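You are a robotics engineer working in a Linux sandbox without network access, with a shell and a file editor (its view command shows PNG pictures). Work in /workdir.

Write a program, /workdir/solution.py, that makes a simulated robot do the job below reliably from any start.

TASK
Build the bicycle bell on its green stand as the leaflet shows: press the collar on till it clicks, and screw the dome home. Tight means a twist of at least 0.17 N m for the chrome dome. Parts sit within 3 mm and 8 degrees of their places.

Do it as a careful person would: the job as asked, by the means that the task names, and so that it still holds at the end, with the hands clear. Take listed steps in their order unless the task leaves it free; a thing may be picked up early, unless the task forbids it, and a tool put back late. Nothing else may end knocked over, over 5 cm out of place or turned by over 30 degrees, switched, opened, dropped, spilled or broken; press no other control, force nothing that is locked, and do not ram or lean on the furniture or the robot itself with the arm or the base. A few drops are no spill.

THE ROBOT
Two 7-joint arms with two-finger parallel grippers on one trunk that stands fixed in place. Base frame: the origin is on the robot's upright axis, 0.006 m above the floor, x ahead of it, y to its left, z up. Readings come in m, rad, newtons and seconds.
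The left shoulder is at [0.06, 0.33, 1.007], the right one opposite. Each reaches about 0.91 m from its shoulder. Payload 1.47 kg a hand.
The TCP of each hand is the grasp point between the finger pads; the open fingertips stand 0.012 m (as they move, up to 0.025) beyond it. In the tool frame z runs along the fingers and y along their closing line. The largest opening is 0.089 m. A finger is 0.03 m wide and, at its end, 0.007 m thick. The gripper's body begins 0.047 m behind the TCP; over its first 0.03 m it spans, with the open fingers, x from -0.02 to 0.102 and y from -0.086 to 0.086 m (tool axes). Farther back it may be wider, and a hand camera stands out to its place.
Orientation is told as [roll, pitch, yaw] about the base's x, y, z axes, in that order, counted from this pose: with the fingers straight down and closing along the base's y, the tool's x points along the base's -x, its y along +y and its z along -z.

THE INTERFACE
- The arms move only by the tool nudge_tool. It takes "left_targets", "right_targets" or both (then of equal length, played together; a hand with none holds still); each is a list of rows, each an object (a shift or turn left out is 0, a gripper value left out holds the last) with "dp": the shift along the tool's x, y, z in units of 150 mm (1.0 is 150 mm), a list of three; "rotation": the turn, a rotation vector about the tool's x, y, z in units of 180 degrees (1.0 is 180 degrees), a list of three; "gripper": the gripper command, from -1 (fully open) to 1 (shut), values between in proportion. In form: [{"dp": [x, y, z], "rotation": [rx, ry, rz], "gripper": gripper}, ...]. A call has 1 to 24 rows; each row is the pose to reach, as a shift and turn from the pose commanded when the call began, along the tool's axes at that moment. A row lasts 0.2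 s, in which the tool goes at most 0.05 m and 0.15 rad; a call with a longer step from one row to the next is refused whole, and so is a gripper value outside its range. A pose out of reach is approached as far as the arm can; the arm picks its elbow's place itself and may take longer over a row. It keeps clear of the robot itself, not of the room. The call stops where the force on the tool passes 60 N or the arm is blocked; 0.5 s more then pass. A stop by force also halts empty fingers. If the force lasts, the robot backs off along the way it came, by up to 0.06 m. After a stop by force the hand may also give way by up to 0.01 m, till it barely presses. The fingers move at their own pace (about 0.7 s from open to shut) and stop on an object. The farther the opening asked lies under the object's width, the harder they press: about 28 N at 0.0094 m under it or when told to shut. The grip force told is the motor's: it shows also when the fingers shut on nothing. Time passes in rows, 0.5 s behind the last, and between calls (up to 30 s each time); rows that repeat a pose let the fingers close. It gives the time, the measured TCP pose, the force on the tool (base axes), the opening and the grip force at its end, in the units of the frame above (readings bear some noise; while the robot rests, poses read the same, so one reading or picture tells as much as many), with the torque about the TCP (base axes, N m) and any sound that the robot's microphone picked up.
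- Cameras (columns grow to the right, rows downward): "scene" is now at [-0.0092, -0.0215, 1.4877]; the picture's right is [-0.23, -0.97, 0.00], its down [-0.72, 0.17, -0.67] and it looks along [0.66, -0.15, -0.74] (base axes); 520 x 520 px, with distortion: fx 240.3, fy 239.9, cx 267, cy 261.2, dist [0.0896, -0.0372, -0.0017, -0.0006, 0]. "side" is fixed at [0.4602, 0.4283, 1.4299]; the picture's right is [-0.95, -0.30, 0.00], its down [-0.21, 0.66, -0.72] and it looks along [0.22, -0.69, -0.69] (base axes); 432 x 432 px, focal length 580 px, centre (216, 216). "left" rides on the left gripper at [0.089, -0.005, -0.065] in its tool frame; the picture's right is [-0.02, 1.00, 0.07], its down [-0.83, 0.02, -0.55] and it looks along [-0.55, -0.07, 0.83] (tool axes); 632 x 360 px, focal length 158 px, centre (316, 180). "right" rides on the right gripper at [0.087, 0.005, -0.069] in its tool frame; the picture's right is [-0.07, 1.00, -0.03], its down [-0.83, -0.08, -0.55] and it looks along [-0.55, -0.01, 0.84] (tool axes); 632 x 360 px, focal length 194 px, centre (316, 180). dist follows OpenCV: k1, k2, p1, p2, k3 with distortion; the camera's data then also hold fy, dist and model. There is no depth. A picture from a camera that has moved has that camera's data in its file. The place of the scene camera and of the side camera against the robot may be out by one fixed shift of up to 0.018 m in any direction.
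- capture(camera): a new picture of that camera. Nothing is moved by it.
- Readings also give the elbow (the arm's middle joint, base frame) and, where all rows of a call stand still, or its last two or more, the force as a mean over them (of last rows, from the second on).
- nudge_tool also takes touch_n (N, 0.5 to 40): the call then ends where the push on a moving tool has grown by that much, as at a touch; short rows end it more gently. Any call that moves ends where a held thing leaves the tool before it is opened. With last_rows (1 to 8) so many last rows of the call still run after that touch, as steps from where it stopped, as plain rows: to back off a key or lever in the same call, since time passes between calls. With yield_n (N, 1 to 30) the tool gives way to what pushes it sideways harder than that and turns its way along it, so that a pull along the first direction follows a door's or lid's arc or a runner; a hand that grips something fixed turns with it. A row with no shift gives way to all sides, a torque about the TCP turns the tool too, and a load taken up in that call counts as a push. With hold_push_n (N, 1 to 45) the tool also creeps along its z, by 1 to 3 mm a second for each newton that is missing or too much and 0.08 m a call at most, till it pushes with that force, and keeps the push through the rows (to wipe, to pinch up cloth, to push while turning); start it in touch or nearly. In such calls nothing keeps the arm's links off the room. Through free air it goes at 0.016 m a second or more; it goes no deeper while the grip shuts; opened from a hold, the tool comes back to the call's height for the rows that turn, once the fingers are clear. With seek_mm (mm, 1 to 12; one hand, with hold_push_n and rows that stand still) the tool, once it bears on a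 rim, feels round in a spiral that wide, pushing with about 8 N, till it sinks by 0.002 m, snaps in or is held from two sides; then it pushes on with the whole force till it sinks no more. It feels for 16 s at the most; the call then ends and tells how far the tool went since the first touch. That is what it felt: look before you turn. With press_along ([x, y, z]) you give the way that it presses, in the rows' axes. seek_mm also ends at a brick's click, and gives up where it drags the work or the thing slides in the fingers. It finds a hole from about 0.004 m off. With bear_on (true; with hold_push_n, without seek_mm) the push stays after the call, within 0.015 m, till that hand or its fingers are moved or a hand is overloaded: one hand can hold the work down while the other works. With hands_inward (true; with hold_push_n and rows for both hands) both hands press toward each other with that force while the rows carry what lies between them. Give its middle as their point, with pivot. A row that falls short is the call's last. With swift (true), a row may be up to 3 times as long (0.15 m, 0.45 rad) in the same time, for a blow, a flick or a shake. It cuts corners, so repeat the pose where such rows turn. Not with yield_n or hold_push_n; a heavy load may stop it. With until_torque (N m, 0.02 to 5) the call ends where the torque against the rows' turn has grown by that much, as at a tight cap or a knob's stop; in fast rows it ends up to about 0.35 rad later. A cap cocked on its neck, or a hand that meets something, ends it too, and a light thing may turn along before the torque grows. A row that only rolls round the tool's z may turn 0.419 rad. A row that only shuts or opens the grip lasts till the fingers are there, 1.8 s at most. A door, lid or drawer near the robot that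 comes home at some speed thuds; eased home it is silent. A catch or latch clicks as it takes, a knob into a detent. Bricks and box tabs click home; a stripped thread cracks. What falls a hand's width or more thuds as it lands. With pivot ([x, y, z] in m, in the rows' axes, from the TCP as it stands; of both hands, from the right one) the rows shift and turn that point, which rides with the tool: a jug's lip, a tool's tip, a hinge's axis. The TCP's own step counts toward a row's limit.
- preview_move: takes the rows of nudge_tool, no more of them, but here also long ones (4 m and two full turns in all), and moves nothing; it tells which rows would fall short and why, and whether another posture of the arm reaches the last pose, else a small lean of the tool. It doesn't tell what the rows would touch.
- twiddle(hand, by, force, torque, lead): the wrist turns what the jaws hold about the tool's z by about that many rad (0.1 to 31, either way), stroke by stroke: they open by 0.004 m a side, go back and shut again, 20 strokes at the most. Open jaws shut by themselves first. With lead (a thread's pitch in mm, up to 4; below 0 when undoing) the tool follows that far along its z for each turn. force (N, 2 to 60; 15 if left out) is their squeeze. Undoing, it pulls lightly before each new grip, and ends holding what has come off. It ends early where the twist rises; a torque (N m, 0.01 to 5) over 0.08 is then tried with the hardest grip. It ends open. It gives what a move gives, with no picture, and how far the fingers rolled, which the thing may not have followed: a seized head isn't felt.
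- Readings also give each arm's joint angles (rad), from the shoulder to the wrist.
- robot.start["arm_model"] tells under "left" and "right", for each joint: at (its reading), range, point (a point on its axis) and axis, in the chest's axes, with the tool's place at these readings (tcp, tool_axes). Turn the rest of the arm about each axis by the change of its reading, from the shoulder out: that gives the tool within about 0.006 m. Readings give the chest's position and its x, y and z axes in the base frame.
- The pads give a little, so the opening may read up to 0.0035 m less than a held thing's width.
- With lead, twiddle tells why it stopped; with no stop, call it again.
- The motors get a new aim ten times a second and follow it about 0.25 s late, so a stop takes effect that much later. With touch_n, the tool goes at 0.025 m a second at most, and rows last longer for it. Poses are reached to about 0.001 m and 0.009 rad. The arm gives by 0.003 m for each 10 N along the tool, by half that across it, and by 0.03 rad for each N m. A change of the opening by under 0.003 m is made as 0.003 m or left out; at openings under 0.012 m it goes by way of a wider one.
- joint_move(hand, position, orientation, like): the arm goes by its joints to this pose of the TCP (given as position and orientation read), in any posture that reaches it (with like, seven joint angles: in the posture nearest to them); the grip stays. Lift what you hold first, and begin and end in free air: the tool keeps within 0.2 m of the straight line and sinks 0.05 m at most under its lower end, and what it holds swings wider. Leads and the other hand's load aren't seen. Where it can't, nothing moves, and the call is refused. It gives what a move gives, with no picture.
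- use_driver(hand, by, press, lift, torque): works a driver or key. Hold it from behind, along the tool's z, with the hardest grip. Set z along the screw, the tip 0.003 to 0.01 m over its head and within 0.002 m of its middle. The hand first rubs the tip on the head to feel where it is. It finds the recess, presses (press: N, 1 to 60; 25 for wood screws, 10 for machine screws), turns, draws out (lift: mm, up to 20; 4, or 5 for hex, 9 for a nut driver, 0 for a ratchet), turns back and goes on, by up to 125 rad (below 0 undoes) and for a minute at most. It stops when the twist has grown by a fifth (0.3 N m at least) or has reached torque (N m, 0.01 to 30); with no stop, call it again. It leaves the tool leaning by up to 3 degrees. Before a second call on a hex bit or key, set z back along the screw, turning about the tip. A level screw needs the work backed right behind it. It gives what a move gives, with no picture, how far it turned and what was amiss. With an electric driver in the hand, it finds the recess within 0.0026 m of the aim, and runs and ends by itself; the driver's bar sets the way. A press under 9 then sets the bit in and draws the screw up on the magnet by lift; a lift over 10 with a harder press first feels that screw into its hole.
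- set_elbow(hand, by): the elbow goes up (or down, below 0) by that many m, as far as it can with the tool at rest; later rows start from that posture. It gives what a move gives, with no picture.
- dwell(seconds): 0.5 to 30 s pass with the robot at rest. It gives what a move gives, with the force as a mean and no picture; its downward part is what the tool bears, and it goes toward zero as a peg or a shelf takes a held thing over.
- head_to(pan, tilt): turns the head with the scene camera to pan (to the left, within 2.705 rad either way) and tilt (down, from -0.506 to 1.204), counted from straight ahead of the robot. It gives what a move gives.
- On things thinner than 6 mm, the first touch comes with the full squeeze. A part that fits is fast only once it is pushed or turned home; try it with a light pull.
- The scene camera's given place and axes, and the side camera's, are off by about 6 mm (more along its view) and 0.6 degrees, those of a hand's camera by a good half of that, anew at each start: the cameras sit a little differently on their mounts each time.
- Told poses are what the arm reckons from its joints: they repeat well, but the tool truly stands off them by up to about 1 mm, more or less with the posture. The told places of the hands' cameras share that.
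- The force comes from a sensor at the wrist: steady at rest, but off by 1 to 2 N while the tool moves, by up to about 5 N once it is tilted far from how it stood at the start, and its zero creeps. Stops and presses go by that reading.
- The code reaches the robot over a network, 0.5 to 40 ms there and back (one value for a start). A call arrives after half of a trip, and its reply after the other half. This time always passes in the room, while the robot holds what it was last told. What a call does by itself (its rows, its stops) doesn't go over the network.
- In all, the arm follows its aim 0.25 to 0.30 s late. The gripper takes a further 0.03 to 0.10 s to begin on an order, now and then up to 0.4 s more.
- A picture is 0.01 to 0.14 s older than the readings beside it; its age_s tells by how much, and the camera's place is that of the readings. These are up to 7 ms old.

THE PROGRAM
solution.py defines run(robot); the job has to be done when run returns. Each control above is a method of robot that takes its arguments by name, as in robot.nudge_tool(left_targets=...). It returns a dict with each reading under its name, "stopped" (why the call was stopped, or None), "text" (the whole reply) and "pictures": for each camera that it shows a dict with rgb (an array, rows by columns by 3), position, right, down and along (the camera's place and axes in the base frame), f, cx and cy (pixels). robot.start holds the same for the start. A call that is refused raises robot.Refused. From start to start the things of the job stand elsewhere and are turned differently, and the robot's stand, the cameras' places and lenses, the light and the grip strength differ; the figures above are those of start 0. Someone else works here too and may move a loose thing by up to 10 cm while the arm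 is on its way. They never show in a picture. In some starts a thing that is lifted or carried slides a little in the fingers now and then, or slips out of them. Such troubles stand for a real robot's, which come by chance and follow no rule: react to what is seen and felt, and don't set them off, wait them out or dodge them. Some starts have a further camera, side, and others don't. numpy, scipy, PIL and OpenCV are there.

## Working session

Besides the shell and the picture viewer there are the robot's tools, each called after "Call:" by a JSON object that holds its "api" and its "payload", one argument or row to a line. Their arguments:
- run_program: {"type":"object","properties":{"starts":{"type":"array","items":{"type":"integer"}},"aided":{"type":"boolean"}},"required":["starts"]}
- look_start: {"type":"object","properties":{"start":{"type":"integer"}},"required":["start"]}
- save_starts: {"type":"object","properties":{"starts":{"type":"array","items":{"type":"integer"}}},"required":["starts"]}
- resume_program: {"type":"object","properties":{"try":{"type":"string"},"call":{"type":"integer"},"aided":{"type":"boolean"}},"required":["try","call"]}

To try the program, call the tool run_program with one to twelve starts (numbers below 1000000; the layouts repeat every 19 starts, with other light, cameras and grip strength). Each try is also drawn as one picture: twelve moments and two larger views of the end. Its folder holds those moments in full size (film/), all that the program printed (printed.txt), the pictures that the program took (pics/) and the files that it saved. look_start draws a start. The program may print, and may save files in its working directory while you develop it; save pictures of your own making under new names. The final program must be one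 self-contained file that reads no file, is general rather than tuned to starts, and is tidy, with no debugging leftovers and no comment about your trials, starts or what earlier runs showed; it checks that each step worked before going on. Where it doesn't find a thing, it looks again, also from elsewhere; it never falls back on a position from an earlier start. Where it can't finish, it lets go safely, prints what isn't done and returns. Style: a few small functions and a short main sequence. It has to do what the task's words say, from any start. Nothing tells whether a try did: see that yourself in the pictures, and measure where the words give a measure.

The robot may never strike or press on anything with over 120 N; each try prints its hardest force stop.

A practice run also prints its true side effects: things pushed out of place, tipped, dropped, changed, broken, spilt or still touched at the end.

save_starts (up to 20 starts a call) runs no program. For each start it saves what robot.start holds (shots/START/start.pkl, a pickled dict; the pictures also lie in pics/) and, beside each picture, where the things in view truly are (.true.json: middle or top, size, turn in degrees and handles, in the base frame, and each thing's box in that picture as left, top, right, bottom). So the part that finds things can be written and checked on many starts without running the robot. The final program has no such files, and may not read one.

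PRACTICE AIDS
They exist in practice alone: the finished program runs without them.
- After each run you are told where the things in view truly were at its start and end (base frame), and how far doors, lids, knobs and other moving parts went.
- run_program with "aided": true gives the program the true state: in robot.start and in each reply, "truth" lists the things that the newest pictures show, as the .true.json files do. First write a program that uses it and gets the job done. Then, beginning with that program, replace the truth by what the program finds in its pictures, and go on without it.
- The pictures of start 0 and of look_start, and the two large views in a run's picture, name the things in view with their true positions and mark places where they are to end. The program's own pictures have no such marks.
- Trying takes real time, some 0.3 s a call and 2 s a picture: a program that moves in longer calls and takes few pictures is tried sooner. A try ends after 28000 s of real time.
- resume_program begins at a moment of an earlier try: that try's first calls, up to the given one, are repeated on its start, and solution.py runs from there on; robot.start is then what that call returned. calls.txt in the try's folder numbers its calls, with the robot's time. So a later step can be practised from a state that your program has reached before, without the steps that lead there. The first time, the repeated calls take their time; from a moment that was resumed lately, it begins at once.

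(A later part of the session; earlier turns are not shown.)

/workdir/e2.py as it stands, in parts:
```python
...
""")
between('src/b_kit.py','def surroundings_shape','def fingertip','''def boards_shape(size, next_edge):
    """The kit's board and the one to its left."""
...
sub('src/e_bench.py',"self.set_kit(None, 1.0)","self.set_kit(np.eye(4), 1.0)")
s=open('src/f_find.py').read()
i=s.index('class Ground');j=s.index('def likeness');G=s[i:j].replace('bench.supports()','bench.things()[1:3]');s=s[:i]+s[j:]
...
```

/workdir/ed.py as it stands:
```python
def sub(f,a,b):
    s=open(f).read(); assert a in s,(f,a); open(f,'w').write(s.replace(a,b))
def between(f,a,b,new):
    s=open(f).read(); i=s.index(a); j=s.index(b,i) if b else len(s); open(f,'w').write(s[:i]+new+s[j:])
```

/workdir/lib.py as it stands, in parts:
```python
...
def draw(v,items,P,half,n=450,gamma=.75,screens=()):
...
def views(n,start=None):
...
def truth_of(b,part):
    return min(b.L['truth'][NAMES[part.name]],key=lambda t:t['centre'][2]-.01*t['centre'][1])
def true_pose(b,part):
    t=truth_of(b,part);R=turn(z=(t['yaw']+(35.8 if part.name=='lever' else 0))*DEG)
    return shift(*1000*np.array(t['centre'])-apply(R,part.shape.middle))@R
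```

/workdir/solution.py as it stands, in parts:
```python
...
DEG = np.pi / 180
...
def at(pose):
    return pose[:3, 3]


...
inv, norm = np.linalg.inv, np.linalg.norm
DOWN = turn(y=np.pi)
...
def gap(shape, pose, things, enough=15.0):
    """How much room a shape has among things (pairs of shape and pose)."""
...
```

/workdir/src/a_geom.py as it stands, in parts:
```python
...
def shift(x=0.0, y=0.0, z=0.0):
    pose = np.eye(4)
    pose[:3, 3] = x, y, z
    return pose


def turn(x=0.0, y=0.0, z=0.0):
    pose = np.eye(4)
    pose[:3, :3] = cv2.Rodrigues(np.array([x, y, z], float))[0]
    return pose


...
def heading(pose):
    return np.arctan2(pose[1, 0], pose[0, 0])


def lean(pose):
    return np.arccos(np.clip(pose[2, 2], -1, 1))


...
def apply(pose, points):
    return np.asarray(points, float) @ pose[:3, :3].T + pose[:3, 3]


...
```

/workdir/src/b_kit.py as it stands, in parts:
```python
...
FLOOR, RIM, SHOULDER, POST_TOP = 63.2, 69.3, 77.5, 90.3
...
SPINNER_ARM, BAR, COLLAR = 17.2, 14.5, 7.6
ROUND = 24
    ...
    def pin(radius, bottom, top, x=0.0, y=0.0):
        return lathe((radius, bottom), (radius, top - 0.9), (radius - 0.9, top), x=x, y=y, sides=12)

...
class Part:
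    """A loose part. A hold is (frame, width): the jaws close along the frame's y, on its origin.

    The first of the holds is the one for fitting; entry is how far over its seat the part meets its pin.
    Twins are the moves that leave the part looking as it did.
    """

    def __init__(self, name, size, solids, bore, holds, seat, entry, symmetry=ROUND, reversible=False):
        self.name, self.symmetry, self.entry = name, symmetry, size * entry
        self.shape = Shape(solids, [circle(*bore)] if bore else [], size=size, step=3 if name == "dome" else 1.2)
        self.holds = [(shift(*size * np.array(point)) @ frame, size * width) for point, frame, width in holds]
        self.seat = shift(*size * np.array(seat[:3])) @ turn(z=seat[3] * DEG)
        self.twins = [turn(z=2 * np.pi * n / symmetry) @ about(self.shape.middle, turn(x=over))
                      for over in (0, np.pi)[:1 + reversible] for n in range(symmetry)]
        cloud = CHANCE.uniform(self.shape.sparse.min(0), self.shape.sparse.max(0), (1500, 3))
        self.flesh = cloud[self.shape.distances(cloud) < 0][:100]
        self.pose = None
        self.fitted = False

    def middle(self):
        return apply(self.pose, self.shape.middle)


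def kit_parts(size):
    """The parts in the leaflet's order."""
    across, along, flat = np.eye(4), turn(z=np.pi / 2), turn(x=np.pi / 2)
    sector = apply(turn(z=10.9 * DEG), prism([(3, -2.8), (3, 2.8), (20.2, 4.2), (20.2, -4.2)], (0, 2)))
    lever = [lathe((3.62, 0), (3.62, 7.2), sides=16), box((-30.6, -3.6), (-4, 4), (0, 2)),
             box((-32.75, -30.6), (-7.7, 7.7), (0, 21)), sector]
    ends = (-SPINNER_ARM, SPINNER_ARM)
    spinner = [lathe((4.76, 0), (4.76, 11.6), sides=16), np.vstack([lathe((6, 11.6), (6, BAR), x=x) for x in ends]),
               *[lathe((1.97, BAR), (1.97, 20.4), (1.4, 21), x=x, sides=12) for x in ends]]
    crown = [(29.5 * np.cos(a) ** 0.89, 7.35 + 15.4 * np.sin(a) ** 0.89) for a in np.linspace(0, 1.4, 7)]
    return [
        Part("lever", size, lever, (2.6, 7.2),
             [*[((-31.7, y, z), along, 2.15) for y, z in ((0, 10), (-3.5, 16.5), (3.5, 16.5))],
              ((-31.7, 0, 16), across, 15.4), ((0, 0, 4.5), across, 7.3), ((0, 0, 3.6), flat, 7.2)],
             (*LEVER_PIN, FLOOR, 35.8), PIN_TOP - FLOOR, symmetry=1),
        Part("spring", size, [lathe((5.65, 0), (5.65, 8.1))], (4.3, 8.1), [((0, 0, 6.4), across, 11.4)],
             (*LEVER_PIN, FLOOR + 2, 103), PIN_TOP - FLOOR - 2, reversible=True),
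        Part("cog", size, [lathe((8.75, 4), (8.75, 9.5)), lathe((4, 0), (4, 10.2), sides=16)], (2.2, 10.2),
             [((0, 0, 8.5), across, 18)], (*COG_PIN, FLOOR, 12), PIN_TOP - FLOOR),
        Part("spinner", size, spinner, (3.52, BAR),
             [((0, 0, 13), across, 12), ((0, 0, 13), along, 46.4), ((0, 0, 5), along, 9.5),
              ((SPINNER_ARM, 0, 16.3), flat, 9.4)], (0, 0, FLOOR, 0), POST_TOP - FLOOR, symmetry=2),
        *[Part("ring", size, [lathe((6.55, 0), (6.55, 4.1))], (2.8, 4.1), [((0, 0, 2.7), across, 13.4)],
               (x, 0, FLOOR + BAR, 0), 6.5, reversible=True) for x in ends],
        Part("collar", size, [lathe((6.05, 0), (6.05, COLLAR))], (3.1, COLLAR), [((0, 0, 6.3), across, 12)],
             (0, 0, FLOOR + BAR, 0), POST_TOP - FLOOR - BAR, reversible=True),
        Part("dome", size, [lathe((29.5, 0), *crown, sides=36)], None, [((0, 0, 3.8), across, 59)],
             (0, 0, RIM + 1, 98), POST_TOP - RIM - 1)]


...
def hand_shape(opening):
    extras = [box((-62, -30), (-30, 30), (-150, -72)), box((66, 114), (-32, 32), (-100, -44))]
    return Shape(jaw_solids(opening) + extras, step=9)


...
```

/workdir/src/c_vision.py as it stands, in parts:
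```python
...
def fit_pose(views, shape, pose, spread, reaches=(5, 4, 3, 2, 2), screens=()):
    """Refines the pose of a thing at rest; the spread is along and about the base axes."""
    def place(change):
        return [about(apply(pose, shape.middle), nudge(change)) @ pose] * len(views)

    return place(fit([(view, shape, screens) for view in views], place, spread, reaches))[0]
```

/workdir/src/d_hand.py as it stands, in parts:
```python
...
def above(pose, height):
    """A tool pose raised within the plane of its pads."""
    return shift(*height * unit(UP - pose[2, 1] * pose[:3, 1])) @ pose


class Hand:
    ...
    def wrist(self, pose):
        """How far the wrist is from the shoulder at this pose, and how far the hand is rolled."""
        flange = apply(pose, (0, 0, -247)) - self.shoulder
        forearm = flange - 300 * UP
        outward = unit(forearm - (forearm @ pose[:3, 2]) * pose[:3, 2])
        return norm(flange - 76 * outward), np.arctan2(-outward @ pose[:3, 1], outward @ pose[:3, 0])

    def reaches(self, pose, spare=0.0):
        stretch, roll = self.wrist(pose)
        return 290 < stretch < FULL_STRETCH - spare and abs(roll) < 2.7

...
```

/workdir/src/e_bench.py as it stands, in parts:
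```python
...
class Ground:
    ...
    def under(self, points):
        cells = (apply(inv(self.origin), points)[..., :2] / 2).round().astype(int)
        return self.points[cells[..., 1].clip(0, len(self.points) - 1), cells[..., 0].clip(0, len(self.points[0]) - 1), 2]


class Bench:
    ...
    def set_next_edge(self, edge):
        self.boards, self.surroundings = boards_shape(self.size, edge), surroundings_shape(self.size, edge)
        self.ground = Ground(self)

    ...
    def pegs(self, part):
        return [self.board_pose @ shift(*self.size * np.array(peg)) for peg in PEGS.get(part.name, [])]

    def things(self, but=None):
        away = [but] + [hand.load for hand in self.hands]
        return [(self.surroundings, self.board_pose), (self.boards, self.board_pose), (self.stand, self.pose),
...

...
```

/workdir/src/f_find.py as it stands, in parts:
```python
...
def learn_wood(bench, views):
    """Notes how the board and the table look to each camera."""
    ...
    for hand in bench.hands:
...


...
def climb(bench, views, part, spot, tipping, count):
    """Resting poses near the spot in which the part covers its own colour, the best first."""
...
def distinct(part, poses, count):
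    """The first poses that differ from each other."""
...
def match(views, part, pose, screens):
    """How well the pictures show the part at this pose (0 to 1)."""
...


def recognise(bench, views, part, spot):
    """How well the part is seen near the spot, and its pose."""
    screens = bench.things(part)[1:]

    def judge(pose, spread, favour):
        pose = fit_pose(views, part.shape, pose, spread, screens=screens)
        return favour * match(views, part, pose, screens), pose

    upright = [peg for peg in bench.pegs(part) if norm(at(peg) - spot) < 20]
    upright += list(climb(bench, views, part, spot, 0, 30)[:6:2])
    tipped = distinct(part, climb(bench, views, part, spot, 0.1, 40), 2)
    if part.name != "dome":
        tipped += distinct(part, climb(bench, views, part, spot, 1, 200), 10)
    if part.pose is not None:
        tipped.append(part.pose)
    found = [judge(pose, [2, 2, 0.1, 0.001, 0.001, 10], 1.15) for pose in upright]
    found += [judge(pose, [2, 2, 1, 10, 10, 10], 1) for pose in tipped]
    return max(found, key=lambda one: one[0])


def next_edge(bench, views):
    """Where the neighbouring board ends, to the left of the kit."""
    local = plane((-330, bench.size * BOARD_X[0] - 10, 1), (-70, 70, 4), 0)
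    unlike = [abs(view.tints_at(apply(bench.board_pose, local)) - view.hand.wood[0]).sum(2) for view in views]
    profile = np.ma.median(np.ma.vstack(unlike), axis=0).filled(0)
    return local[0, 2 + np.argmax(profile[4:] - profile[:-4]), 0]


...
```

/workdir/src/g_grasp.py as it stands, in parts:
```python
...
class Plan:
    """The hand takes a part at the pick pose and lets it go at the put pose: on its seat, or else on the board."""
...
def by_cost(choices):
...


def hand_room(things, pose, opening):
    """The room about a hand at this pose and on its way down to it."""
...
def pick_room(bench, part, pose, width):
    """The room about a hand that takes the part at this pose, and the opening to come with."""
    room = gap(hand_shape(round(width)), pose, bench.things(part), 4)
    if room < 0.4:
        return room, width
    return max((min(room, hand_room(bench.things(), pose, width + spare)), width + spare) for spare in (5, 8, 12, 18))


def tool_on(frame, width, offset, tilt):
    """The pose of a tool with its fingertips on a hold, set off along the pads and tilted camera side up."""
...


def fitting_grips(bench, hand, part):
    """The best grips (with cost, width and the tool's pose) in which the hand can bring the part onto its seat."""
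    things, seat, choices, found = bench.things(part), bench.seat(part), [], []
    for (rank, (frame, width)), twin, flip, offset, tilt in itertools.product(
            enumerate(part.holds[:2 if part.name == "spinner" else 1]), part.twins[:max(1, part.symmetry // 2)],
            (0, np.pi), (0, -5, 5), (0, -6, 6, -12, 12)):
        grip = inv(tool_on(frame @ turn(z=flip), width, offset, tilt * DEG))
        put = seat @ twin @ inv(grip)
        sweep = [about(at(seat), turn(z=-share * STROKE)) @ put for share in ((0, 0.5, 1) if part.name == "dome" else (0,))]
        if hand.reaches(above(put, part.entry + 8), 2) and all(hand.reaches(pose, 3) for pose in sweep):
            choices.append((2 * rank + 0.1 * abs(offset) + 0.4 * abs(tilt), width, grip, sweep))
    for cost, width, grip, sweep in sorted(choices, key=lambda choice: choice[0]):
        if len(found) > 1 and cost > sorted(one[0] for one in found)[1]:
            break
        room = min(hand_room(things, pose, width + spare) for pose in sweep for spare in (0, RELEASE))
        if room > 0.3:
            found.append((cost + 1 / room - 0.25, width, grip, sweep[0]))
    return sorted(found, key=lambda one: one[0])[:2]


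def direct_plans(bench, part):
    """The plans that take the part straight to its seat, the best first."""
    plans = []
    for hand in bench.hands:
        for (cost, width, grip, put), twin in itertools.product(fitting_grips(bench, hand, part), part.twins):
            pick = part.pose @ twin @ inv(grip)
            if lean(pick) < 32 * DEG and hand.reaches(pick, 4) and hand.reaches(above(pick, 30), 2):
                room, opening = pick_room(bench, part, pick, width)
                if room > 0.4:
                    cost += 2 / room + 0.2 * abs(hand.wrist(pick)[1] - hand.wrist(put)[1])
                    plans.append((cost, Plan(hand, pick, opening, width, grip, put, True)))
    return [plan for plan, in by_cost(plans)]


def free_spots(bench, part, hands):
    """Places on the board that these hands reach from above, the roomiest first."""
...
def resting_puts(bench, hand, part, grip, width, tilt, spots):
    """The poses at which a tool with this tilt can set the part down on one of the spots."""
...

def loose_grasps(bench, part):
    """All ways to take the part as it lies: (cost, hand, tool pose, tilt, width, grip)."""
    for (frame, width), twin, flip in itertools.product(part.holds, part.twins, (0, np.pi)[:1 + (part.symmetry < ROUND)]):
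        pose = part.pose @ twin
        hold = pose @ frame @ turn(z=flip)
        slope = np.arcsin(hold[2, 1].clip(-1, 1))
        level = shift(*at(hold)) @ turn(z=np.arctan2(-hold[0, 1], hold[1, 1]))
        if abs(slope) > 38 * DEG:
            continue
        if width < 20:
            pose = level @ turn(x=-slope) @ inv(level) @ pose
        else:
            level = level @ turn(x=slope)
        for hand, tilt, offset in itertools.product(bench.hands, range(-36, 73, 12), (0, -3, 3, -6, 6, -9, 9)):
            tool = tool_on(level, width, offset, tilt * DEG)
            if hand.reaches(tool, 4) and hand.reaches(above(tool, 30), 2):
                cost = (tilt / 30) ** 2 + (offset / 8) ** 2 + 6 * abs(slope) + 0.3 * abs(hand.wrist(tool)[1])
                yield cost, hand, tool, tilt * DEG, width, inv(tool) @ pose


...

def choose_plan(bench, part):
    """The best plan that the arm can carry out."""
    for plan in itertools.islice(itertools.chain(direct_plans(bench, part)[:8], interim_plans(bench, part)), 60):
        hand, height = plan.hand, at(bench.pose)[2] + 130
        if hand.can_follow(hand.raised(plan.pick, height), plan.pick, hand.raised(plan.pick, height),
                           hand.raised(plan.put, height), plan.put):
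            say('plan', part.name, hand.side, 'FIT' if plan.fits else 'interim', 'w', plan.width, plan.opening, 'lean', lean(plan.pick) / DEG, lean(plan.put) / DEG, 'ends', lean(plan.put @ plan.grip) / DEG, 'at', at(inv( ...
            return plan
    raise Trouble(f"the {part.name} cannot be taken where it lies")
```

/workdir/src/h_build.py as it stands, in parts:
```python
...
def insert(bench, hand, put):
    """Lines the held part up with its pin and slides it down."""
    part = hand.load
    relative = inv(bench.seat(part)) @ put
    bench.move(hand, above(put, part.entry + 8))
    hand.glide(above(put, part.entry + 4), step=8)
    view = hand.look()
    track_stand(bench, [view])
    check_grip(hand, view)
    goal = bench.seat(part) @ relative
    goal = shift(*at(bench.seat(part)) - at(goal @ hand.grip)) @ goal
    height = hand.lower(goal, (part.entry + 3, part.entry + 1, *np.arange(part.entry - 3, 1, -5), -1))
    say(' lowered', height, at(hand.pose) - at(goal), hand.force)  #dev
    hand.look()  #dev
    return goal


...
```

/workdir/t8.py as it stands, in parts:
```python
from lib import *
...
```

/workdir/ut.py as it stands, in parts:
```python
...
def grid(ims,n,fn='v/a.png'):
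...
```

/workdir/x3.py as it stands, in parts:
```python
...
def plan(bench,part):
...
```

```bash
cd /workdir && python3 - <<'E'
from ed import *
sub('src/g_grasp.py',"if lean(pick) < 32","if lean(pick @ DOWN) < 32")
sub('src/g_grasp.py',"lean(plan.pick) / DEG, lean(plan.put) / DEG","lean(plan.pick @ DOWN) / DEG, lean(plan.put @ DOWN) / DEG")
sub('src/g_grasp.py',"    return max((min(room, hand_room(bench.things(), pose, width + spare)), width + spare) for spare in (5, 8, 12, 18))","""    choices = []
    for opening in width + np.array([14, 9, 5]):
        choices.append((min(room, hand_room(bench.things(), pose, opening)), opening))
        if choices[-1][0] > 0.8 * room:
            break
    return max(choices)""")
sub('src/b_kit.py',"(0, 0, 2.7)","(0, 0, 2.9)")
E
export OMP_NUM_THREADS=1 OPENBLAS_NUM_THREADS=1; (python3 t8.py 1 3 5 | grep -v "^survey\|^edge" > v/o1.txt &  python3 t8.py 6 11 16 17 | grep -v "^survey\|^edge" > v/o2.txt; wait); cat v/o1.txt v/o2.txt | tr '\n' '@' | sed 's/@   t/ t/g' | tr '@' '\n'
```

```text
start 1 edge -282.0 0.9715372762689006
plan lever right interim w 2.09 7.09 lean 12.0 78.36 ends 0.0 at [190.25 -71.59   0.  ] yaw 75.0 grip [-18.02  30.8   28.19] room 1.32
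plan lever right FIT w 2.09 16.09 lean 0.0 0.0 ends 0.0 at [ -1.94 -17.73  61.4 ] yaw 125.8 grip [ 0.   30.8  31.34] room 4 t 0.9
the spring cannot be taken where it lies t 13.3
plan cog right FIT w 17.49 31.49 lean 0.0 0.0 ends 0.0 at [13.33 -0.   61.4 ] yaw -168.0 grip [ 5.    0.   30.46] room 4 t 1.9
plan spinner right FIT w 11.66 16.66 lean 0.0 0.0 ends 0.0 at [ 0.   0.  61.4] yaw -0.0 grip [ 0.   -0.   34.74] room 1.73 t 0.3
plan ring left FIT w 13.02 27.02 lean 6.0 6.0 ends 0.0 at [-16.71  -0.    75.49] yaw -0.0 grip [-0.29 -0.   24.95] room 1.86 t 1.4
plan ring right FIT w 13.02 27.02 lean 0.0 0.0 ends 0.0 at [16.71  0.   75.49] yaw -0.0 grip [ 0.    0.   24.96] room 1.85 t 1.4
plan collar right FIT w 11.66 25.66 lean 6.0 6.0 ends 0.0 at [ 0.    0.   75.49] yaw 180.0 grip [-5.64  0.   28.2 ] room 3.04 t 2.0
plan dome right FIT w 57.32 71.32 lean 0.0 0.0 ends 0.0 at [ 0.  -0.  68.3] yaw 83.0 grip [ 0.    0.   22.26] room 1.62 t 1.5
start 3 edge -275.0 0.9921836844415964
plan lever left FIT w 2.13 16.13 lean 0.0 0.0 ends 0.0 at [ -1.98 -18.11  62.71] yaw -54.2 grip [ -0.   -31.45  31.55] room 4 t 0.1
plan spring left FIT w 11.31 25.31 lean 6.0 6.0 ends 0.0 at [ -1.98 -18.11  64.69] yaw -92.0 grip [-0.66 -0.   28.41] room 2.42 t 1.9
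plan cog left FIT w 17.86 31.86 lean 0.0 0.0 ends 0.0 at [13.61  0.   62.71] yaw -168.0 grip [ 5.    0.   30.63] room 4 t 1.3
plan spinner right interim w 46.04 60.04 lean 1.62 4.97 ends 90.0 at [-32.46 -73.28   5.99] yaw 105.0 grip [ 3.85 -0.   21.5 ] room 2.92
plan spinner left interim w 46.04 60.04 lean 0.0 90.0 ends 0.0 at [ -9.92 -83.34  -0.  ] yaw 105.0 grip [-15.9    0.    20.38] room 3.98 t 2.5
plan ring left FIT w 13.3 27.3 lean 0.0 0.0 ends 0.0 at [-17.07   0.    77.09] yaw -0.0 grip [ 0.    0.   25.03] room 1.85 t 1.0
plan ring left FIT w 13.3 27.3 lean 0.0 0.0 ends 0.0 at [17.07  0.   77.09] yaw -0.0 grip [ 0.    0.   25.03] room 1.82 t 1.4
plan collar left FIT w 11.91 25.91 lean 6.0 6.0 ends 0.0 at [-0.   -0.   77.09] yaw -0.0 grip [ 5.65 -0.   28.33] room 2.47 t 1.9
plan dome left interim w 58.54 72.54 lean 8.71 4.86 ends 0.0 at [-128.98   -9.92   -0.  ] yaw 75.0 grip [-0.32  0.   22.09] room 4
plan dome left FIT w 58.54 72.54 lean 0.0 0.0 ends 0.0 at [-0.   -0.   69.75] yaw 83.0 grip [ 0.   0.  22.1] room 1.86 t 3.4
start 5 edge -262.0 1.0133469139042206
plan lever left FIT w 2.18 16.18 lean 12.87 12.0 ends 0.0 at [ -2.03 -18.49  64.04] yaw -54.2 grip [  2.11 -32.12  31.54] room 4 t 0.1
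plan spring right FIT w 11.55 25.55 lean 6.0 6.0 ends 0.0 at [ -2.03 -18.49  66.07] yaw -92.0 grip [-0.68 -0.   28.56] room 2.65 t 1.9
plan cog right FIT w 18.24 32.24 lean 0.0 0.0 ends 0.0 at [13.9   0.   64.04] yaw -168.0 grip [ 5.    0.   30.81] room 4 t 1.2
plan spinner right interim w 12.16 26.16 lean 12.0 12.0 ends 0.0 at [-131.74  -10.13   -0.  ] yaw 120.0 grip [-2.74  0.   35.01] room 4
plan spinner right FIT w 12.16 26.16 lean 0.0 0.0 ends 0.0 at [-0.    0.   64.04] yaw -180.0 grip [ 0.   0.  35.3] room 4 t 0.8
plan ring right FIT w 13.58 27.58 lean 0.0 0.0 ends 0.0 at [-17.43   0.    78.74] yaw -0.0 grip [ 0.    0.   25.09] room 2.2 t 1.1
plan ring right FIT w 13.58 27.58 lean 0.0 0.0 ends 0.0 at [17.43  0.   78.74] yaw -180.0 grip [ 0.    0.   25.09] room 2.07 t 1.1
plan collar right FIT w 12.16 26.16 lean 6.0 6.0 ends 0.0 at [-0.    0.   78.74] yaw -0.0 grip [ 5.67 -0.   28.47] room 2.59 t 2.1
plan dome right FIT w 59.79 73.79 lean 0.0 0.0 ends 0.0 at [-0.   -0.   71.24] yaw 83.0 grip [ 0.    0.   21.93] room 1.85 t 1.2
start 6 edge -278.0 0.9318535910961018
plan lever left interim w 6.71 20.71 lean 0.0 0.0 ends 90.0 at [-165.93   -9.63   16.86] yaw 60.0 grip [ 0.    3.35 21.91] room 2.57
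plan lever left interim w 2.0 7.0 lean 12.0 78.0 ends 0.0 at [ -3.67 -78.39  -0.  ] yaw 90.0 grip [-17.36  29.54  28.  ] room 1.13 t 2.3
plan spring left FIT w 10.62 24.62 lean 6.0 6.0 ends 0.0 at [ -1.86 -17.01  60.76] yaw -92.0 grip [-0.62 -0.   28.01] room 2.26 t 2.7
plan cog left FIT w 16.77 30.77 lean 6.0 6.0 ends 0.0 at [12.79 -0.   58.89] yaw -168.0 grip [ 5.83  0.   30.07] room 4 t 2.7
plan spinner left interim w 43.24 57.24 lean 24.0 24.0 ends 0.0 at [-177.05   -9.32    0.  ] yaw 60.0 grip [-13.93   0.    31.8 ] room 2.4
plan spinner left FIT w 11.18 25.18 lean 0.0 0.0 ends 0.0 at [ 0.   -0.   58.89] yaw 180.0 grip [ 0.    0.   34.21] room 4 t 1.4
plan ring right FIT w 12.49 26.49 lean 6.0 6.0 ends 0.0 at [-16.03   0.    72.41] yaw 180.0 grip [-0.28  0.   24.82] room 1.42 t 1.5
plan ring right FIT w 12.49 26.49 lean 0.0 0.0 ends 0.0 at [16.03 -0.   72.41] yaw 180.0 grip [ 0.    0.   24.83] room 1.63 t 1.9
plan collar right interim w 11.18 25.18 lean 0.0 0.0 ends 0.0 at [177.05  -9.32   0.  ] yaw 90.0 grip [ 3.    0.   27.96] room 1.7
plan collar right FIT w 11.18 25.18 lean 6.0 6.0 ends 0.0 at [-0.   -0.   72.41] yaw 180.0 grip [-5.61  0.   27.93] room 2.84 t 6.3
the dome cannot be taken where it lies t 6.8
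start 11 edge -271.0 1.011541010043223
plan lever right FIT w 2.17 16.17 lean 0.0 0.0 ends 0.0 at [ -2.02 -18.46  63.93] yaw 125.8 grip [ 0.   32.07 31.74] room 4 t 0.1
plan spring right FIT w 11.53 25.53 lean 6.0 6.0 ends 0.0 at [ -2.02 -18.46  65.95] yaw 88.0 grip [ 0.68  0.   28.54] room 2.57 t 1.7
plan cog right FIT w 18.21 32.21 lean 0.0 0.0 ends 0.0 at [13.88  0.   63.93] yaw -168.0 grip [ 5.   0.  30.8] room 4 t 1.3
the spinner cannot be taken where it lies t 1.6
plan ring right FIT w 13.55 27.55 lean 0.0 0.0 ends 0.0 at [-17.4   0.   78.6] yaw -0.0 grip [ 0.    0.   25.09] room 2.26 t 1.1
plan ring right FIT w 13.55 27.55 lean 0.0 0.0 ends 0.0 at [17.4  0.  78.6] yaw -0.0 grip [ 0.    0.   25.09] room 2.01 t 1.1
plan collar right FIT w 12.14 26.14 lean 6.0 6.0 ends 0.0 at [-0.   0.  78.6] yaw -180.0 grip [-5.67  0.   28.46] room 2.53 t 2.1
plan dome right FIT w 59.68 73.68 lean 19.7 0.0 ends 0.0 at [-0.    0.   71.11] yaw 83.0 grip [ 0.    0.   21.94] room 0.69 t 1.0
start 16 edge -269.0 0.9967955280818418
plan lever right interim w 7.18 21.18 lean 0.0 0.0 ends 90.0 at [159.99  20.77  15.61] yaw 90.0 grip [ 0.    3.59 21.93] room 1.45
plan lever right interim w 2.14 16.14 lean 0.0 90.0 ends 0.0 at [ -4.16 -85.41   0.  ] yaw 75.0 grip [-19.45  31.6   25.11] room 2.45 t 1.6
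the spring cannot be taken where it lies t 12.7
plan cog right FIT w 17.94 31.94 lean 0.0 0.0 ends 0.0 at [13.68  0.   63.  ] yaw -168.0 grip [ 5.    0.   30.67] room 4 t 1.0
plan spinner right interim w 46.25 60.25 lean 24.0 22.67 ends 0.0 at [149.52  14.95   0.  ] yaw 90.0 grip [-4.99 -0.   32.31] room 4
plan spinner right FIT w 11.96 25.96 lean 0.0 0.0 ends 0.0 at [ 0. -0. 63.] yaw 180.0 grip [ 0.    0.   35.08] room 4 t 0.7
plan ring right FIT w 13.36 27.36 lean 0.0 0.0 ends 0.0 at [-17.14   0.    77.45] yaw -0.0 grip [ 0.    0.   25.04] room 1.71 t 1.0
plan ring right FIT w 13.36 27.36 lean 0.0 0.0 ends 0.0 at [17.14  0.   77.45] yaw -0.0 grip [ 0.    0.   25.04] room 1.77 t 1.0
plan collar right FIT w 11.96 25.96 lean 6.0 6.0 ends 0.0 at [ 0.   -0.   77.45] yaw 180.0 grip [-5.66  0.   28.36] room 2.44 t 1.9
plan dome right FIT w 58.81 72.81 lean 0.0 0.0 ends 0.0 at [ 0.   -0.   70.07] yaw 98.0 grip [ 0.   -0.   22.06] room 1.78 t 1.1
start 17 edge -260.0 0.9363944061165216
plan lever left FIT w 2.01 16.01 lean 0.0 0.0 ends 0.0 at [ -1.87 -17.09  59.18] yaw 125.8 grip [ 0.   29.68 30.98] room 4 t 0.1
plan spring right FIT w 10.67 24.67 lean 6.0 6.0 ends 0.0 at [ -1.87 -17.09  61.05] yaw 88.0 grip [ 0.63  0.   28.04] room 1.13 t 2.3
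plan cog left FIT w 16.86 30.86 lean 6.0 6.0 ends 0.0 at [12.85 -0.   59.18] yaw -168.0 grip [ 5.83  0.   30.11] room 4 t 2.2
plan spinner left interim w 43.45 57.45 lean 36.0 3.9 ends 90.0 at [-173.     -0.85    5.65] yaw 60.0 grip [ 3.14  0.   21.54] room 1.1
plan spinner right interim w 43.45 57.45 lean 0.0 90.0 ends 0.0 at [-46.82 -78.66   0.  ] yaw 75.0 grip [-18.17  -0.    20.71] room 3.6 t 2.2
plan ring right FIT w 12.55 26.55 lean 0.0 0.0 ends 0.0 at [-16.11  -0.    72.76] yaw 180.0 grip [ 0.    0.   24.85] room 2.04 t 1.4
plan ring right FIT w 12.55 26.55 lean 0.0 0.0 ends 0.0 at [16.11 -0.   72.76] yaw 180.0 grip [ 0.    0.   24.85] room 2.07 t 1.2
plan collar right FIT w 11.24 16.24 lean 6.0 6.0 ends 0.0 at [ 0.   -0.   72.76] yaw 180.0 grip [-5.62  0.   27.96] room 1.96 t 2.0
plan dome right FIT w 55.25 69.25 lean 16.93 0.0 ends 0.0 at [-0.   -0.   65.83] yaw 83.0 grip [ 0.    0.   22.51] room 2.9 t 1.4
```

```bash
cd /workdir && python3 - <<'E'
from ed import *
between('src/g_grasp.py','def loose_grasps','def choose_plan','''def level_holds(part):
    """The holds that lie about level: (frame, width, slope, the part's pose once narrow jaws have squared it)."""
    for (frame, width), twin, flip in itertools.product(part.holds, part.twins, (0, np.pi)[:1 + (part.symmetry < ROUND)]):
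        hold = part.pose @ twin @ frame @ turn(z=flip)
        slope = np.arcsin(hold[2, 1].clip(-1, 1))
        level = shift(*at(hold)) @ turn(z=np.arctan2(-hold[0, 1], hold[1, 1]))
        if abs(slope) < 38 * DEG and width < 20:
            yield level, width, slope, level @ turn(x=-slope) @ inv(level) @ part.pose @ twin
        elif abs(slope) < 38 * DEG:
            yield level @ turn(x=slope), width, slope, part.pose @ twin


def resting_turns(part, pose):
    """The turns about y after which the part lies steadily, each with a cost: nothing if it ends upright."""
    angles = np.arange(-180, 180, 3) * DEG
    skin = apply(pose, part.shape.sparse) - apply(pose, part.flesh.mean(0))
    heights = (np.outer(np.sin(angles), skin[:, 0]) - np.outer(np.cos(angles), skin[:, 2])).max(1)
    turns = [(30 + 40 * max(0, lean(turn(y=angle) @ pose) - np.pi / 2), angle)
             for angle in angles[-heights == maximum_filter(-heights, 5, mode="wrap")]]
    return turns + [(0, np.arctan2(-pose[0, 2], pose[2, 2]))] * int(abs(pose[1, 2]) < 0.5)


def interim_plans(bench, part):
    """Plans that set the part down where it is easier to take, the best first."""
    fitters = [hand for hand in bench.hands if fitting_grips(bench, hand, part)]
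    spots, choices = free_spots(bench, part, fitters), []
    for frame, width, slope, pose in level_holds(part):
        turns = resting_turns(part, inv(frame) @ pose)
        for hand, tilt, offset in itertools.product(bench.hands, np.arange(-36, 73, 9) * DEG, range(-9, 10, 3)):
            pick = tool_on(frame, width, offset, tilt)
            if hand.reaches(pick, 4) and hand.reaches(above(pick, 30), 2):
                cost = 4 * tilt ** 2 + (offset / 8) ** 2 + 6 * abs(slope) + 0.3 * abs(hand.wrist(pick)[1])
                choices += [(cost + extra + 2 * (tilt + angle) ** 2 + (hand not in fitters),
                             hand, pick, width, inv(pick) @ pose, tilt + angle)
                            for extra, angle in turns if -40 * DEG < tilt + angle < 96 * DEG]
    for hand, pick, width, grip, tilt in by_cost(choices):
        room, opening = pick_room(bench, part, pick, width)
        if room > 0.8 and gap(hand_shape(round(width + 2)), np.eye(4), [(part.shape, grip)]) > 0.3:
            for put in itertools.islice(resting_puts(bench, hand, part, grip, width, tilt, spots), 3):
                yield Plan(hand, pick, opening, width, grip, put, False)


''')
sub('src/b_kit.py',"[((0, 0, 3.8), across, 59)]","[((0, 0, z), across, 59) for z in (3.8, 6.3)]")
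sub('src/b_kit.py',"symmetry=ROUND, reversible=False):\n        self.name, self.symmetry, self.entry = name, symmetry, size * entry","slack=0.0, symmetry=ROUND, reversible=False):\n        self.name, self.symmetry, self.entry, self.slack = name, symmetry, size * entry, slack")
sub('src/b_kit.py',"PIN_TOP - FLOOR - 2, reversible","PIN_TOP - FLOOR - 2, slack=2, reversible")
sub('src/b_kit.py',"POST_TOP - FLOOR - BAR, reversible","POST_TOP - FLOOR - BAR, slack=4, reversible")
sub('src/b_kit.py',"""entry is how far over its seat the part meets its pin.
    Twins""","""entry is how far over its seat the part meets its pin,
    and slack how far it slides down by itself. Twins""")
sub('src/g_grasp.py',"hand_room(things, pose, width + spare) for pose in sweep","hand_room(things, above(pose, part.slack), width + spare) for pose in sweep")
sub('src/h_build.py',"*np.arange(part.entry - 3, 1, -5), -1))","*np.arange(part.entry - 3, part.slack + 1, -5), part.slack - 1))")
E
cat > t9.py <<'E'
from lib import *
import sys
for s,n in ((1,'spring'),(16,'spring'),(11,'spinner'),(6,'dome')):
    b,V=views(15,s);S=[v for v in V if 'survey' in v.tag];learn_wood(b,V[:18]);e=next_edge(b,S[-2:]);b.set_next_edge(e)
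    p=[p for p in b.parts if p.name==n][0];p.pose=true_pose(b,p);q,p.pose=recognise(b,[v for v in V if v.tag==n],p,p.middle())
    print(s,n,at(inv(b.pose)@p.pose),[norm((p.middle()-h.shoulder)[:2]) for h in b.hands],[len(fitting_grips(b,h,p)) for h in b.hands])
    R=[]
    for frame,width,slope,pose in level_holds(p):
        if n=='spring' and pose[2,2]<0: continue
        for hand,tilt,offset in itertools.product(b.hands,np.arange(-36,73,9)*DEG,range(-12,13,3)):
            pick=tool_on(frame,width,offset,tilt)
            if hand.reaches(pick,4) and hand.reaches(above(pick,30),2): R.append((*pick_room(b,p,pick,width),width,slope/DEG,tilt/DEG,offset,heading(inv(b.pose)@frame)/DEG,*[gap(hand_shape(round(width+5)),pick,[t]) for t in b.things()[:3]]))
    print(len(R));print(np.array(sorted(R)[::-1][:6]))
    for h in b.hands: h.can_follow=lambda *a:True
    try: choose_plan(b,p)
    except Trouble as e: print(e)
E
export OMP_NUM_THREADS=1 OPENBLAS_NUM_THREADS=1; python3 t9.py
```

```text
1 spring [-79.45  49.43  -0.04] [np.float64(745.7643614004655), np.float64(790.9588313863137)] [2, 2]
1343
[[   3.35   25.08   11.08    0.     18.     12.    -92.98    6.85    3.25    8.04]
 [   3.35   25.08   11.08    0.     18.     12.    -77.98    5.64    3.25    9.73]
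 [   3.35   25.08   11.08    0.     18.     12.   -122.98    6.62    3.25   15.  ]
 [   3.35   25.08   11.08    0.     18.     12.   -137.98    4.46    3.25   11.51]
 [   3.35   25.08   11.08    0.     18.     12.   -107.98    7.4     3.25    8.28]
 [   3.35   25.08   11.08   -0.    -18.    -12.     42.02    4.46    3.25   11.51]]
plan spring left interim w 11.08 25.08 lean 9.0 9.0 ends 0.0 at [-184.59   -9.72    0.  ] yaw 75.0 grip [-3.97  0.   28.23] room 0.91
16 spring [-85.83  35.51   6.01] [np.float64(767.2851275085305), np.float64(746.1258082176491)] [2, 2]
1567
[[   2.63   25.36   11.36   -0.      9.    -12.   -134.64    3.98    6.1    15.  ]
 [   2.62   25.36   11.36    0.      9.      6.    -89.64    3.98    8.91    9.84]
 [   2.62   25.36   11.36    0.      9.     -3.    -89.64    3.98    7.5     9.79]
 [   2.62   25.36   11.36    0.      9.    -12.    -89.64    3.98    6.1     8.2 ]
 [   2.62   25.36   11.36   -0.     -9.     12.     90.36    3.98    6.1     8.2 ]
 [   2.62   25.36   11.36   -0.     -9.      6.     90.36    3.98    7.04    9.56]]
plan spring left FIT w 11.36 25.36 lean 12.0 12.0 ends 0.0 at [ -1.99 -18.19  64.99] yaw 73.0 grip [ 3.67  0.   28.34] room 2.58
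11 spinner [-261.82  -79.38   -3.41] [np.float64(643.605639092132), np.float64(742.8125069907793)] [0, 2]
1055
[[  0.15   9.51   9.51   5.92   0.    -9.   136.99   5.37  -1.55  15.  ]
 [  0.15   9.51   9.51  -5.92   0.     9.   -43.01   5.37  -1.55  15.  ]
 [ -0.03   9.51   9.51  -5.92  -9.     9.   -43.01   1.64  -1.74  15.  ]
 [ -0.03   9.51   9.51   5.92   9.    -9.   136.99   1.64  -1.74  15.  ]
 [ -0.04   9.51   9.51   5.92  -9.    -9.   136.99   4.46  -1.73  15.  ]
 [ -0.04   9.51   9.51  -5.92   9.     9.   -43.01   4.46  -1.73  15.  ]]
the spinner cannot be taken where it lies
6 dome [173.71  68.34  -0.05] [np.float64(856.8205032264126), np.float64(756.4238506967959)] [2, 2]
1782
[[   2.8    68.98   54.98    0.    -18.    -12.    117.97    9.24    3.15   15.  ]
 [   2.68   68.98   54.98   -0.     27.     12.    -32.03    7.54    3.53   15.  ]
 [   2.68   68.98   54.98    0.    -27.    -12.    147.97    7.54    3.53   15.  ]
 [   2.68   68.98   54.98   -0.    -27.    -12.     27.97    7.71    3.53    8.85]
 [   2.68   68.98   54.98    0.     27.     12.   -152.03    7.71    3.53   15.  ]
 [   2.68   68.98   54.98   -0.     27.     12.    -92.03   14.9     2.73   15.  ]]
plan dome right interim w 54.98 68.98 lean 9.0 9.0 ends 0.0 at [158.42  -9.32   0.  ] yaw 135.0 grip [-2.08  0.   24.8 ] room 0.97
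```

```bash
cd /workdir && cat > t9.py <<'E'
from lib import *
import sys
for s,n in ((11,'spinner'),):
    b,V=views(15,s);S=[v for v in V if 'survey' in v.tag];learn_wood(b,V[:18]);e=next_edge(b,S[-2:]);b.set_next_edge(e)
    W=[v for v in V if v.tag==n]
    p=[p for p in b.parts if p.name==n][0];p.pose=true_pose(b,p);q,p.pose=recognise(b,W,p,p.middle())
    print(inv(b.pose)@p.pose,truth_of(b,p),at(b.pose),next_edge(b,W))
    grid([draw(v,[(p.shape,p.pose),(b.boards,b.pose)],p.middle(),45,480) for v in W],3)
E
export OMP_NUM_THREADS=1 OPENBLAS_NUM_THREADS=1; python3 t9.py
```

```text
[[  -0.73    0.05    0.68 -261.8 ]
 [   0.68    0.09    0.73  -79.37]
 [  -0.02    0.99   -0.1    -3.58]
 [   0.      0.      0.      1.  ]] {'name': 'spinner', 'centre': [0.663, 0.103, 0.749], 'size': [0.045, 0.012, 0.021], 'yaw': -141.0, 'tilt': 90, 'foot_top_z': [0.742, 0.755]} [ 697.09 -157.85  754.67] -273.0
```

View /workdir/v/a.png

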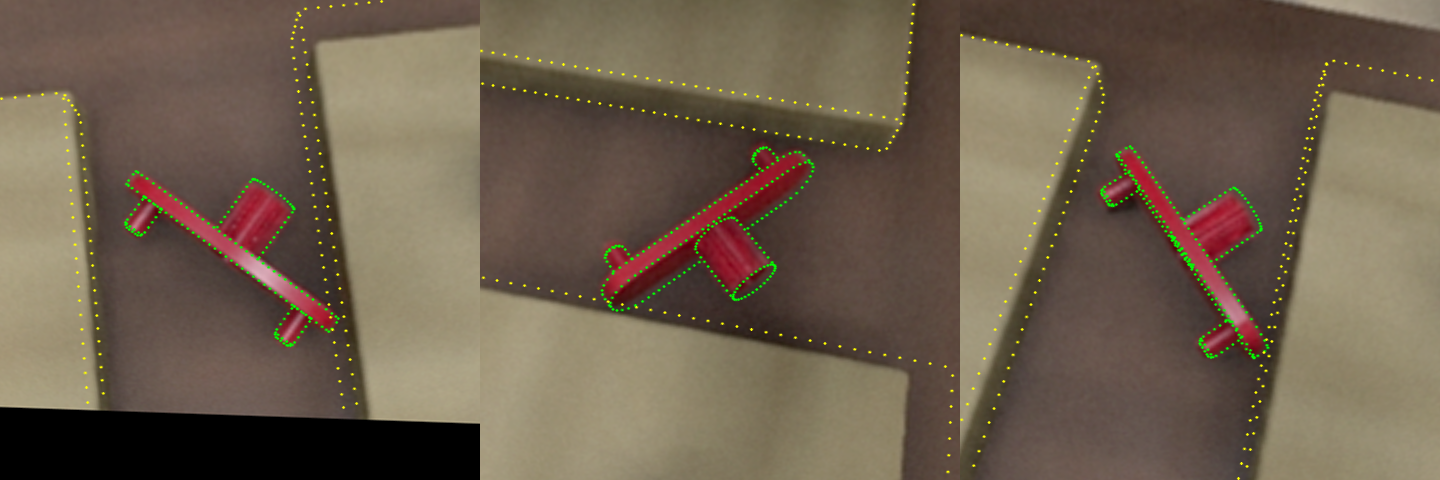

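```bash
cd /workdir && python3 - <<'E'
from ed import *
sub('src/b_kit.py',"((SPINNER_ARM, 0, 16.3), flat, 9.4)], (0, 0, FLOOR, 0)","*[((10, y, 13), flat, 2.9) for y in (-3.5, 3.5)]], (0, 0, FLOOR, 0)")
sub('src/g_grasp.py',"range(-9, 10, 3)","range(-12, 13, 3)")
sub('src/g_grasp.py',"(offset / 8) ** 2","abs(offset / 8) ** 3")
sub('src/g_grasp.py',"part.twins, (0, np.pi)[:1 + (part.symmetry < ROUND)]):","part.twins, (0, np.pi)[:1 + (part.symmetry < ROUND)]):")
between('src/f_find.py','def recognise','def next_edge','''def recognise(bench, views, part, spot):
    """How well the part is seen near the spot, and its pose."""
    screens = bench.things(part)[1:]

    def standing(pose):
        pose = fit_pose(views, part.shape, pose, [2, 2, 0.1, 0.001, 0.001, 10], screens=screens)
        return 1.15 * match(views, part, pose, screens), pose

    def lying(pose):
        for reaches in ((5, 4, 3, 2), (3, 2, 2)):
            skin = apply(pose, part.shape.sparse)
            pose = shift(z=-max(0, np.min(skin[:, 2] - bench.ground.under(skin)))) @ pose
            pose = fit_pose(views, part.shape, pose, [2, 2, 0.2, 5, 5, 10], reaches, screens)
        return match(views, part, pose, screens), pose

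    upright = [peg for peg in bench.pegs(part) if norm(at(peg) - spot) < 20]
    upright += list(climb(bench, views, part, spot, 0, 30)[:6:2])
    tipped = distinct(part, climb(bench, views, part, spot, 0.1, 40), 2)
    if part.name != "dome":
        tipped += distinct(part, climb(bench, views, part, spot, 1, 200), 10)
    if part.pose is not None:
        tipped.append(part.pose)
    return max([*map(standing, upright), *map(lying, tipped)], key=lambda one: one[0])


''')
E
./mk.sh
```

```text
(no output)
```

Call:
{"api": "run_program", "payload": {
  "starts": [13,1],
  "aided": true
}}

```text
start 13: the program ran to its end; ended at 283 s after 431 calls; force stops 0; side effects: none; picture: runs/018_start13/film.png
truly, at the start (base frame, m): thumb lever middle [0.614, 0.009, 0.769], turned 115.0 degrees; lever spring middle [0.692, -0.13, 0.769], turned -101.0 degrees; cog middle [0.618, -0.115, 0.769], turned -155.0 degrees; spinner middle [0.566, -0.095, 0.769], turned 177.0 degrees; striker ring middle [0.58, -0.281, 0.769], turned -115.0 degrees; striker ring middle [0.57, -0.33, 0.769], turned -93.0 degrees; collar middle [0.654, -0.296, 0.768], turned -101.0 degrees; chrome dome middle [0.664, -0.342, 0.77], turned 81.0 degrees; black lock nut middle [0.615, 0.123, 0.766], turned -97.0 degrees; lock washer middle [0.613, 0.177, 0.767], turned -97.0 degrees; bell base middle [0.639, -0.206, 0.803], turned -101.0 degrees; hub cone middle [0.673, 0.116, 0.768], turned -97.0 degrees
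truly, at the end (base frame, m): thumb lever middle [0.614, 0.009, 0.769], turned 115.0 degrees; lever spring middle [0.692, -0.13, 0.769], turned -101.0 degrees; cog middle [0.618, -0.115, 0.769], turned -155.0 degrees; spinner middle [0.566, -0.095, 0.769], turned 177.0 degrees; striker ring middle [0.58, -0.281, 0.769], turned -115.0 degrees; striker ring middle [0.57, -0.33, 0.769], turned -93.0 degrees; collar middle [0.654, -0.296, 0.768], turned -101.0 degrees; chrome dome middle [0.664, -0.342, 0.77], turned 81.0 degrees; bell base middle [0.639, -0.206, 0.803], turned -101.0 degrees; hub sprocket middle [0.667, 0.277, 0.767], turned -97.0 degrees; lock washer middle [0.613, 0.177, 0.767], turned -97.0 degrees; planet gear middle [0.66, 0.463, 0.766], turned -97.0 degrees; bicycle bell board middle [0.636, -0.206, 0.759], turned -101.0 degrees; snap ring middle [0.672, 0.188, 0.767], turned -97.0 degrees; axle stand middle [0.745, 0.376, 0.818], turned -97.0 degrees; hub gear board middle [0.717, 0.376, 0.759], turned -97.0 degrees
TROUBLE the lever cannot be taken where it lies
TROUBLE the lever cannot be taken where it lies
TROUBLE the lever cannot be taken where it lies
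TROUBLE the lever cannot be taken where it lies
TROUBLE the lever cannot be taken where it lies
NOT DONE lever

start 1: the program ran to its end; ended at 539 s after 294 calls; force stops 0; side effects: none; picture: runs/018_start1/film.png
truly, at the start (base frame, m): thumb lever middle [0.602, 0.049, 0.755], turned -29.0 degrees; lever spring middle [0.752, 0.052, 0.758], turned 93.0 degrees; cog middle [0.664, 0.061, 0.764], turned 42.0 degrees; spinner middle [0.579, -0.052, 0.752], turned -103.0 degrees; chrome dome middle [0.675, -0.282, 0.753], turned 89.0 degrees; black lock nut middle [0.643, 0.298, 0.762], turned -93.0 degrees; bell base middle [0.697, -0.024, 0.798], turned -93.0 degrees; lock washer middle [0.637, 0.351, 0.763], turned -93.0 degrees; bicycle bell board middle [0.694, -0.024, 0.754], turned -93.0 degrees; hub cone middle [0.701, 0.294, 0.763], turned -93.0 degrees; snap ring middle [0.696, 0.366, 0.763], turned -93.0 degrees
truly, at the end (base frame, m): thumb lever middle [0.701, -0.186, 0.765], turned -28.0 degrees; lever spring middle [0.753, 0.068, 0.758], turned 93.0 degrees; cog middle [0.665, 0.078, 0.764], turned 42.0 degrees; spinner middle [0.579, -0.052, 0.752], turned -103.0 degrees; chrome dome middle [0.675, -0.282, 0.753], turned 89.0 degrees; lock washer middle [0.637, 0.351, 0.763], turned -93.0 degrees; black lock nut middle [0.643, 0.298, 0.762], turned -93.0 degrees; snap ring middle [0.696, 0.366, 0.763], turned -93.0 degrees; hub cone middle [0.701, 0.294, 0.763], turned -93.0 degrees; hub sprocket middle [0.684, 0.453, 0.762], turned -93.0 degrees; driver middle [0.77, 0.3, 0.764], turned -93.0 degrees; ball cage middle [0.777, 0.377, 0.756], turned -93.0 degrees; ball ring middle [0.779, 0.459, 0.76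], turned -93.0 degrees; hub gear board middle [0.727, 0.555, 0.755], turned -93.0 degrees; axle stand middle [0.755, 0.557, 0.813], turned -93.0 degrees
92 plan lever left interim w 2.09 7.09 lean 27.0 62.76 ends 0.0 at [171.04  14.45   0.  ] yaw 90.0 grip [-12.7   30.8   31.98] room 1.14
TROUBLE the fingers did not get down to the lever
#187 plan lever right interim w 7.09 21.09 lean 0.0 0.0 ends 0.0 at [163.74  20.29   0.  ] yaw 105.0 grip [ 0.   0.  26.3] room 2.08
#227 plan lever right interim w 7.09 21.09 lean 0.0 0.0 ends 0.0 at [163.74  20.29   0.  ] yaw 105.0 grip [ 0.   0.  26.3] room 2.03
#267 plan lever right interim w 7.09 21.09 lean 0.0 0.0 ends 0.0 at [163.74  20.29   0.  ] yaw 105.0 grip [-0.   0.  26.3] room 2.04
NOT DONE lever
```

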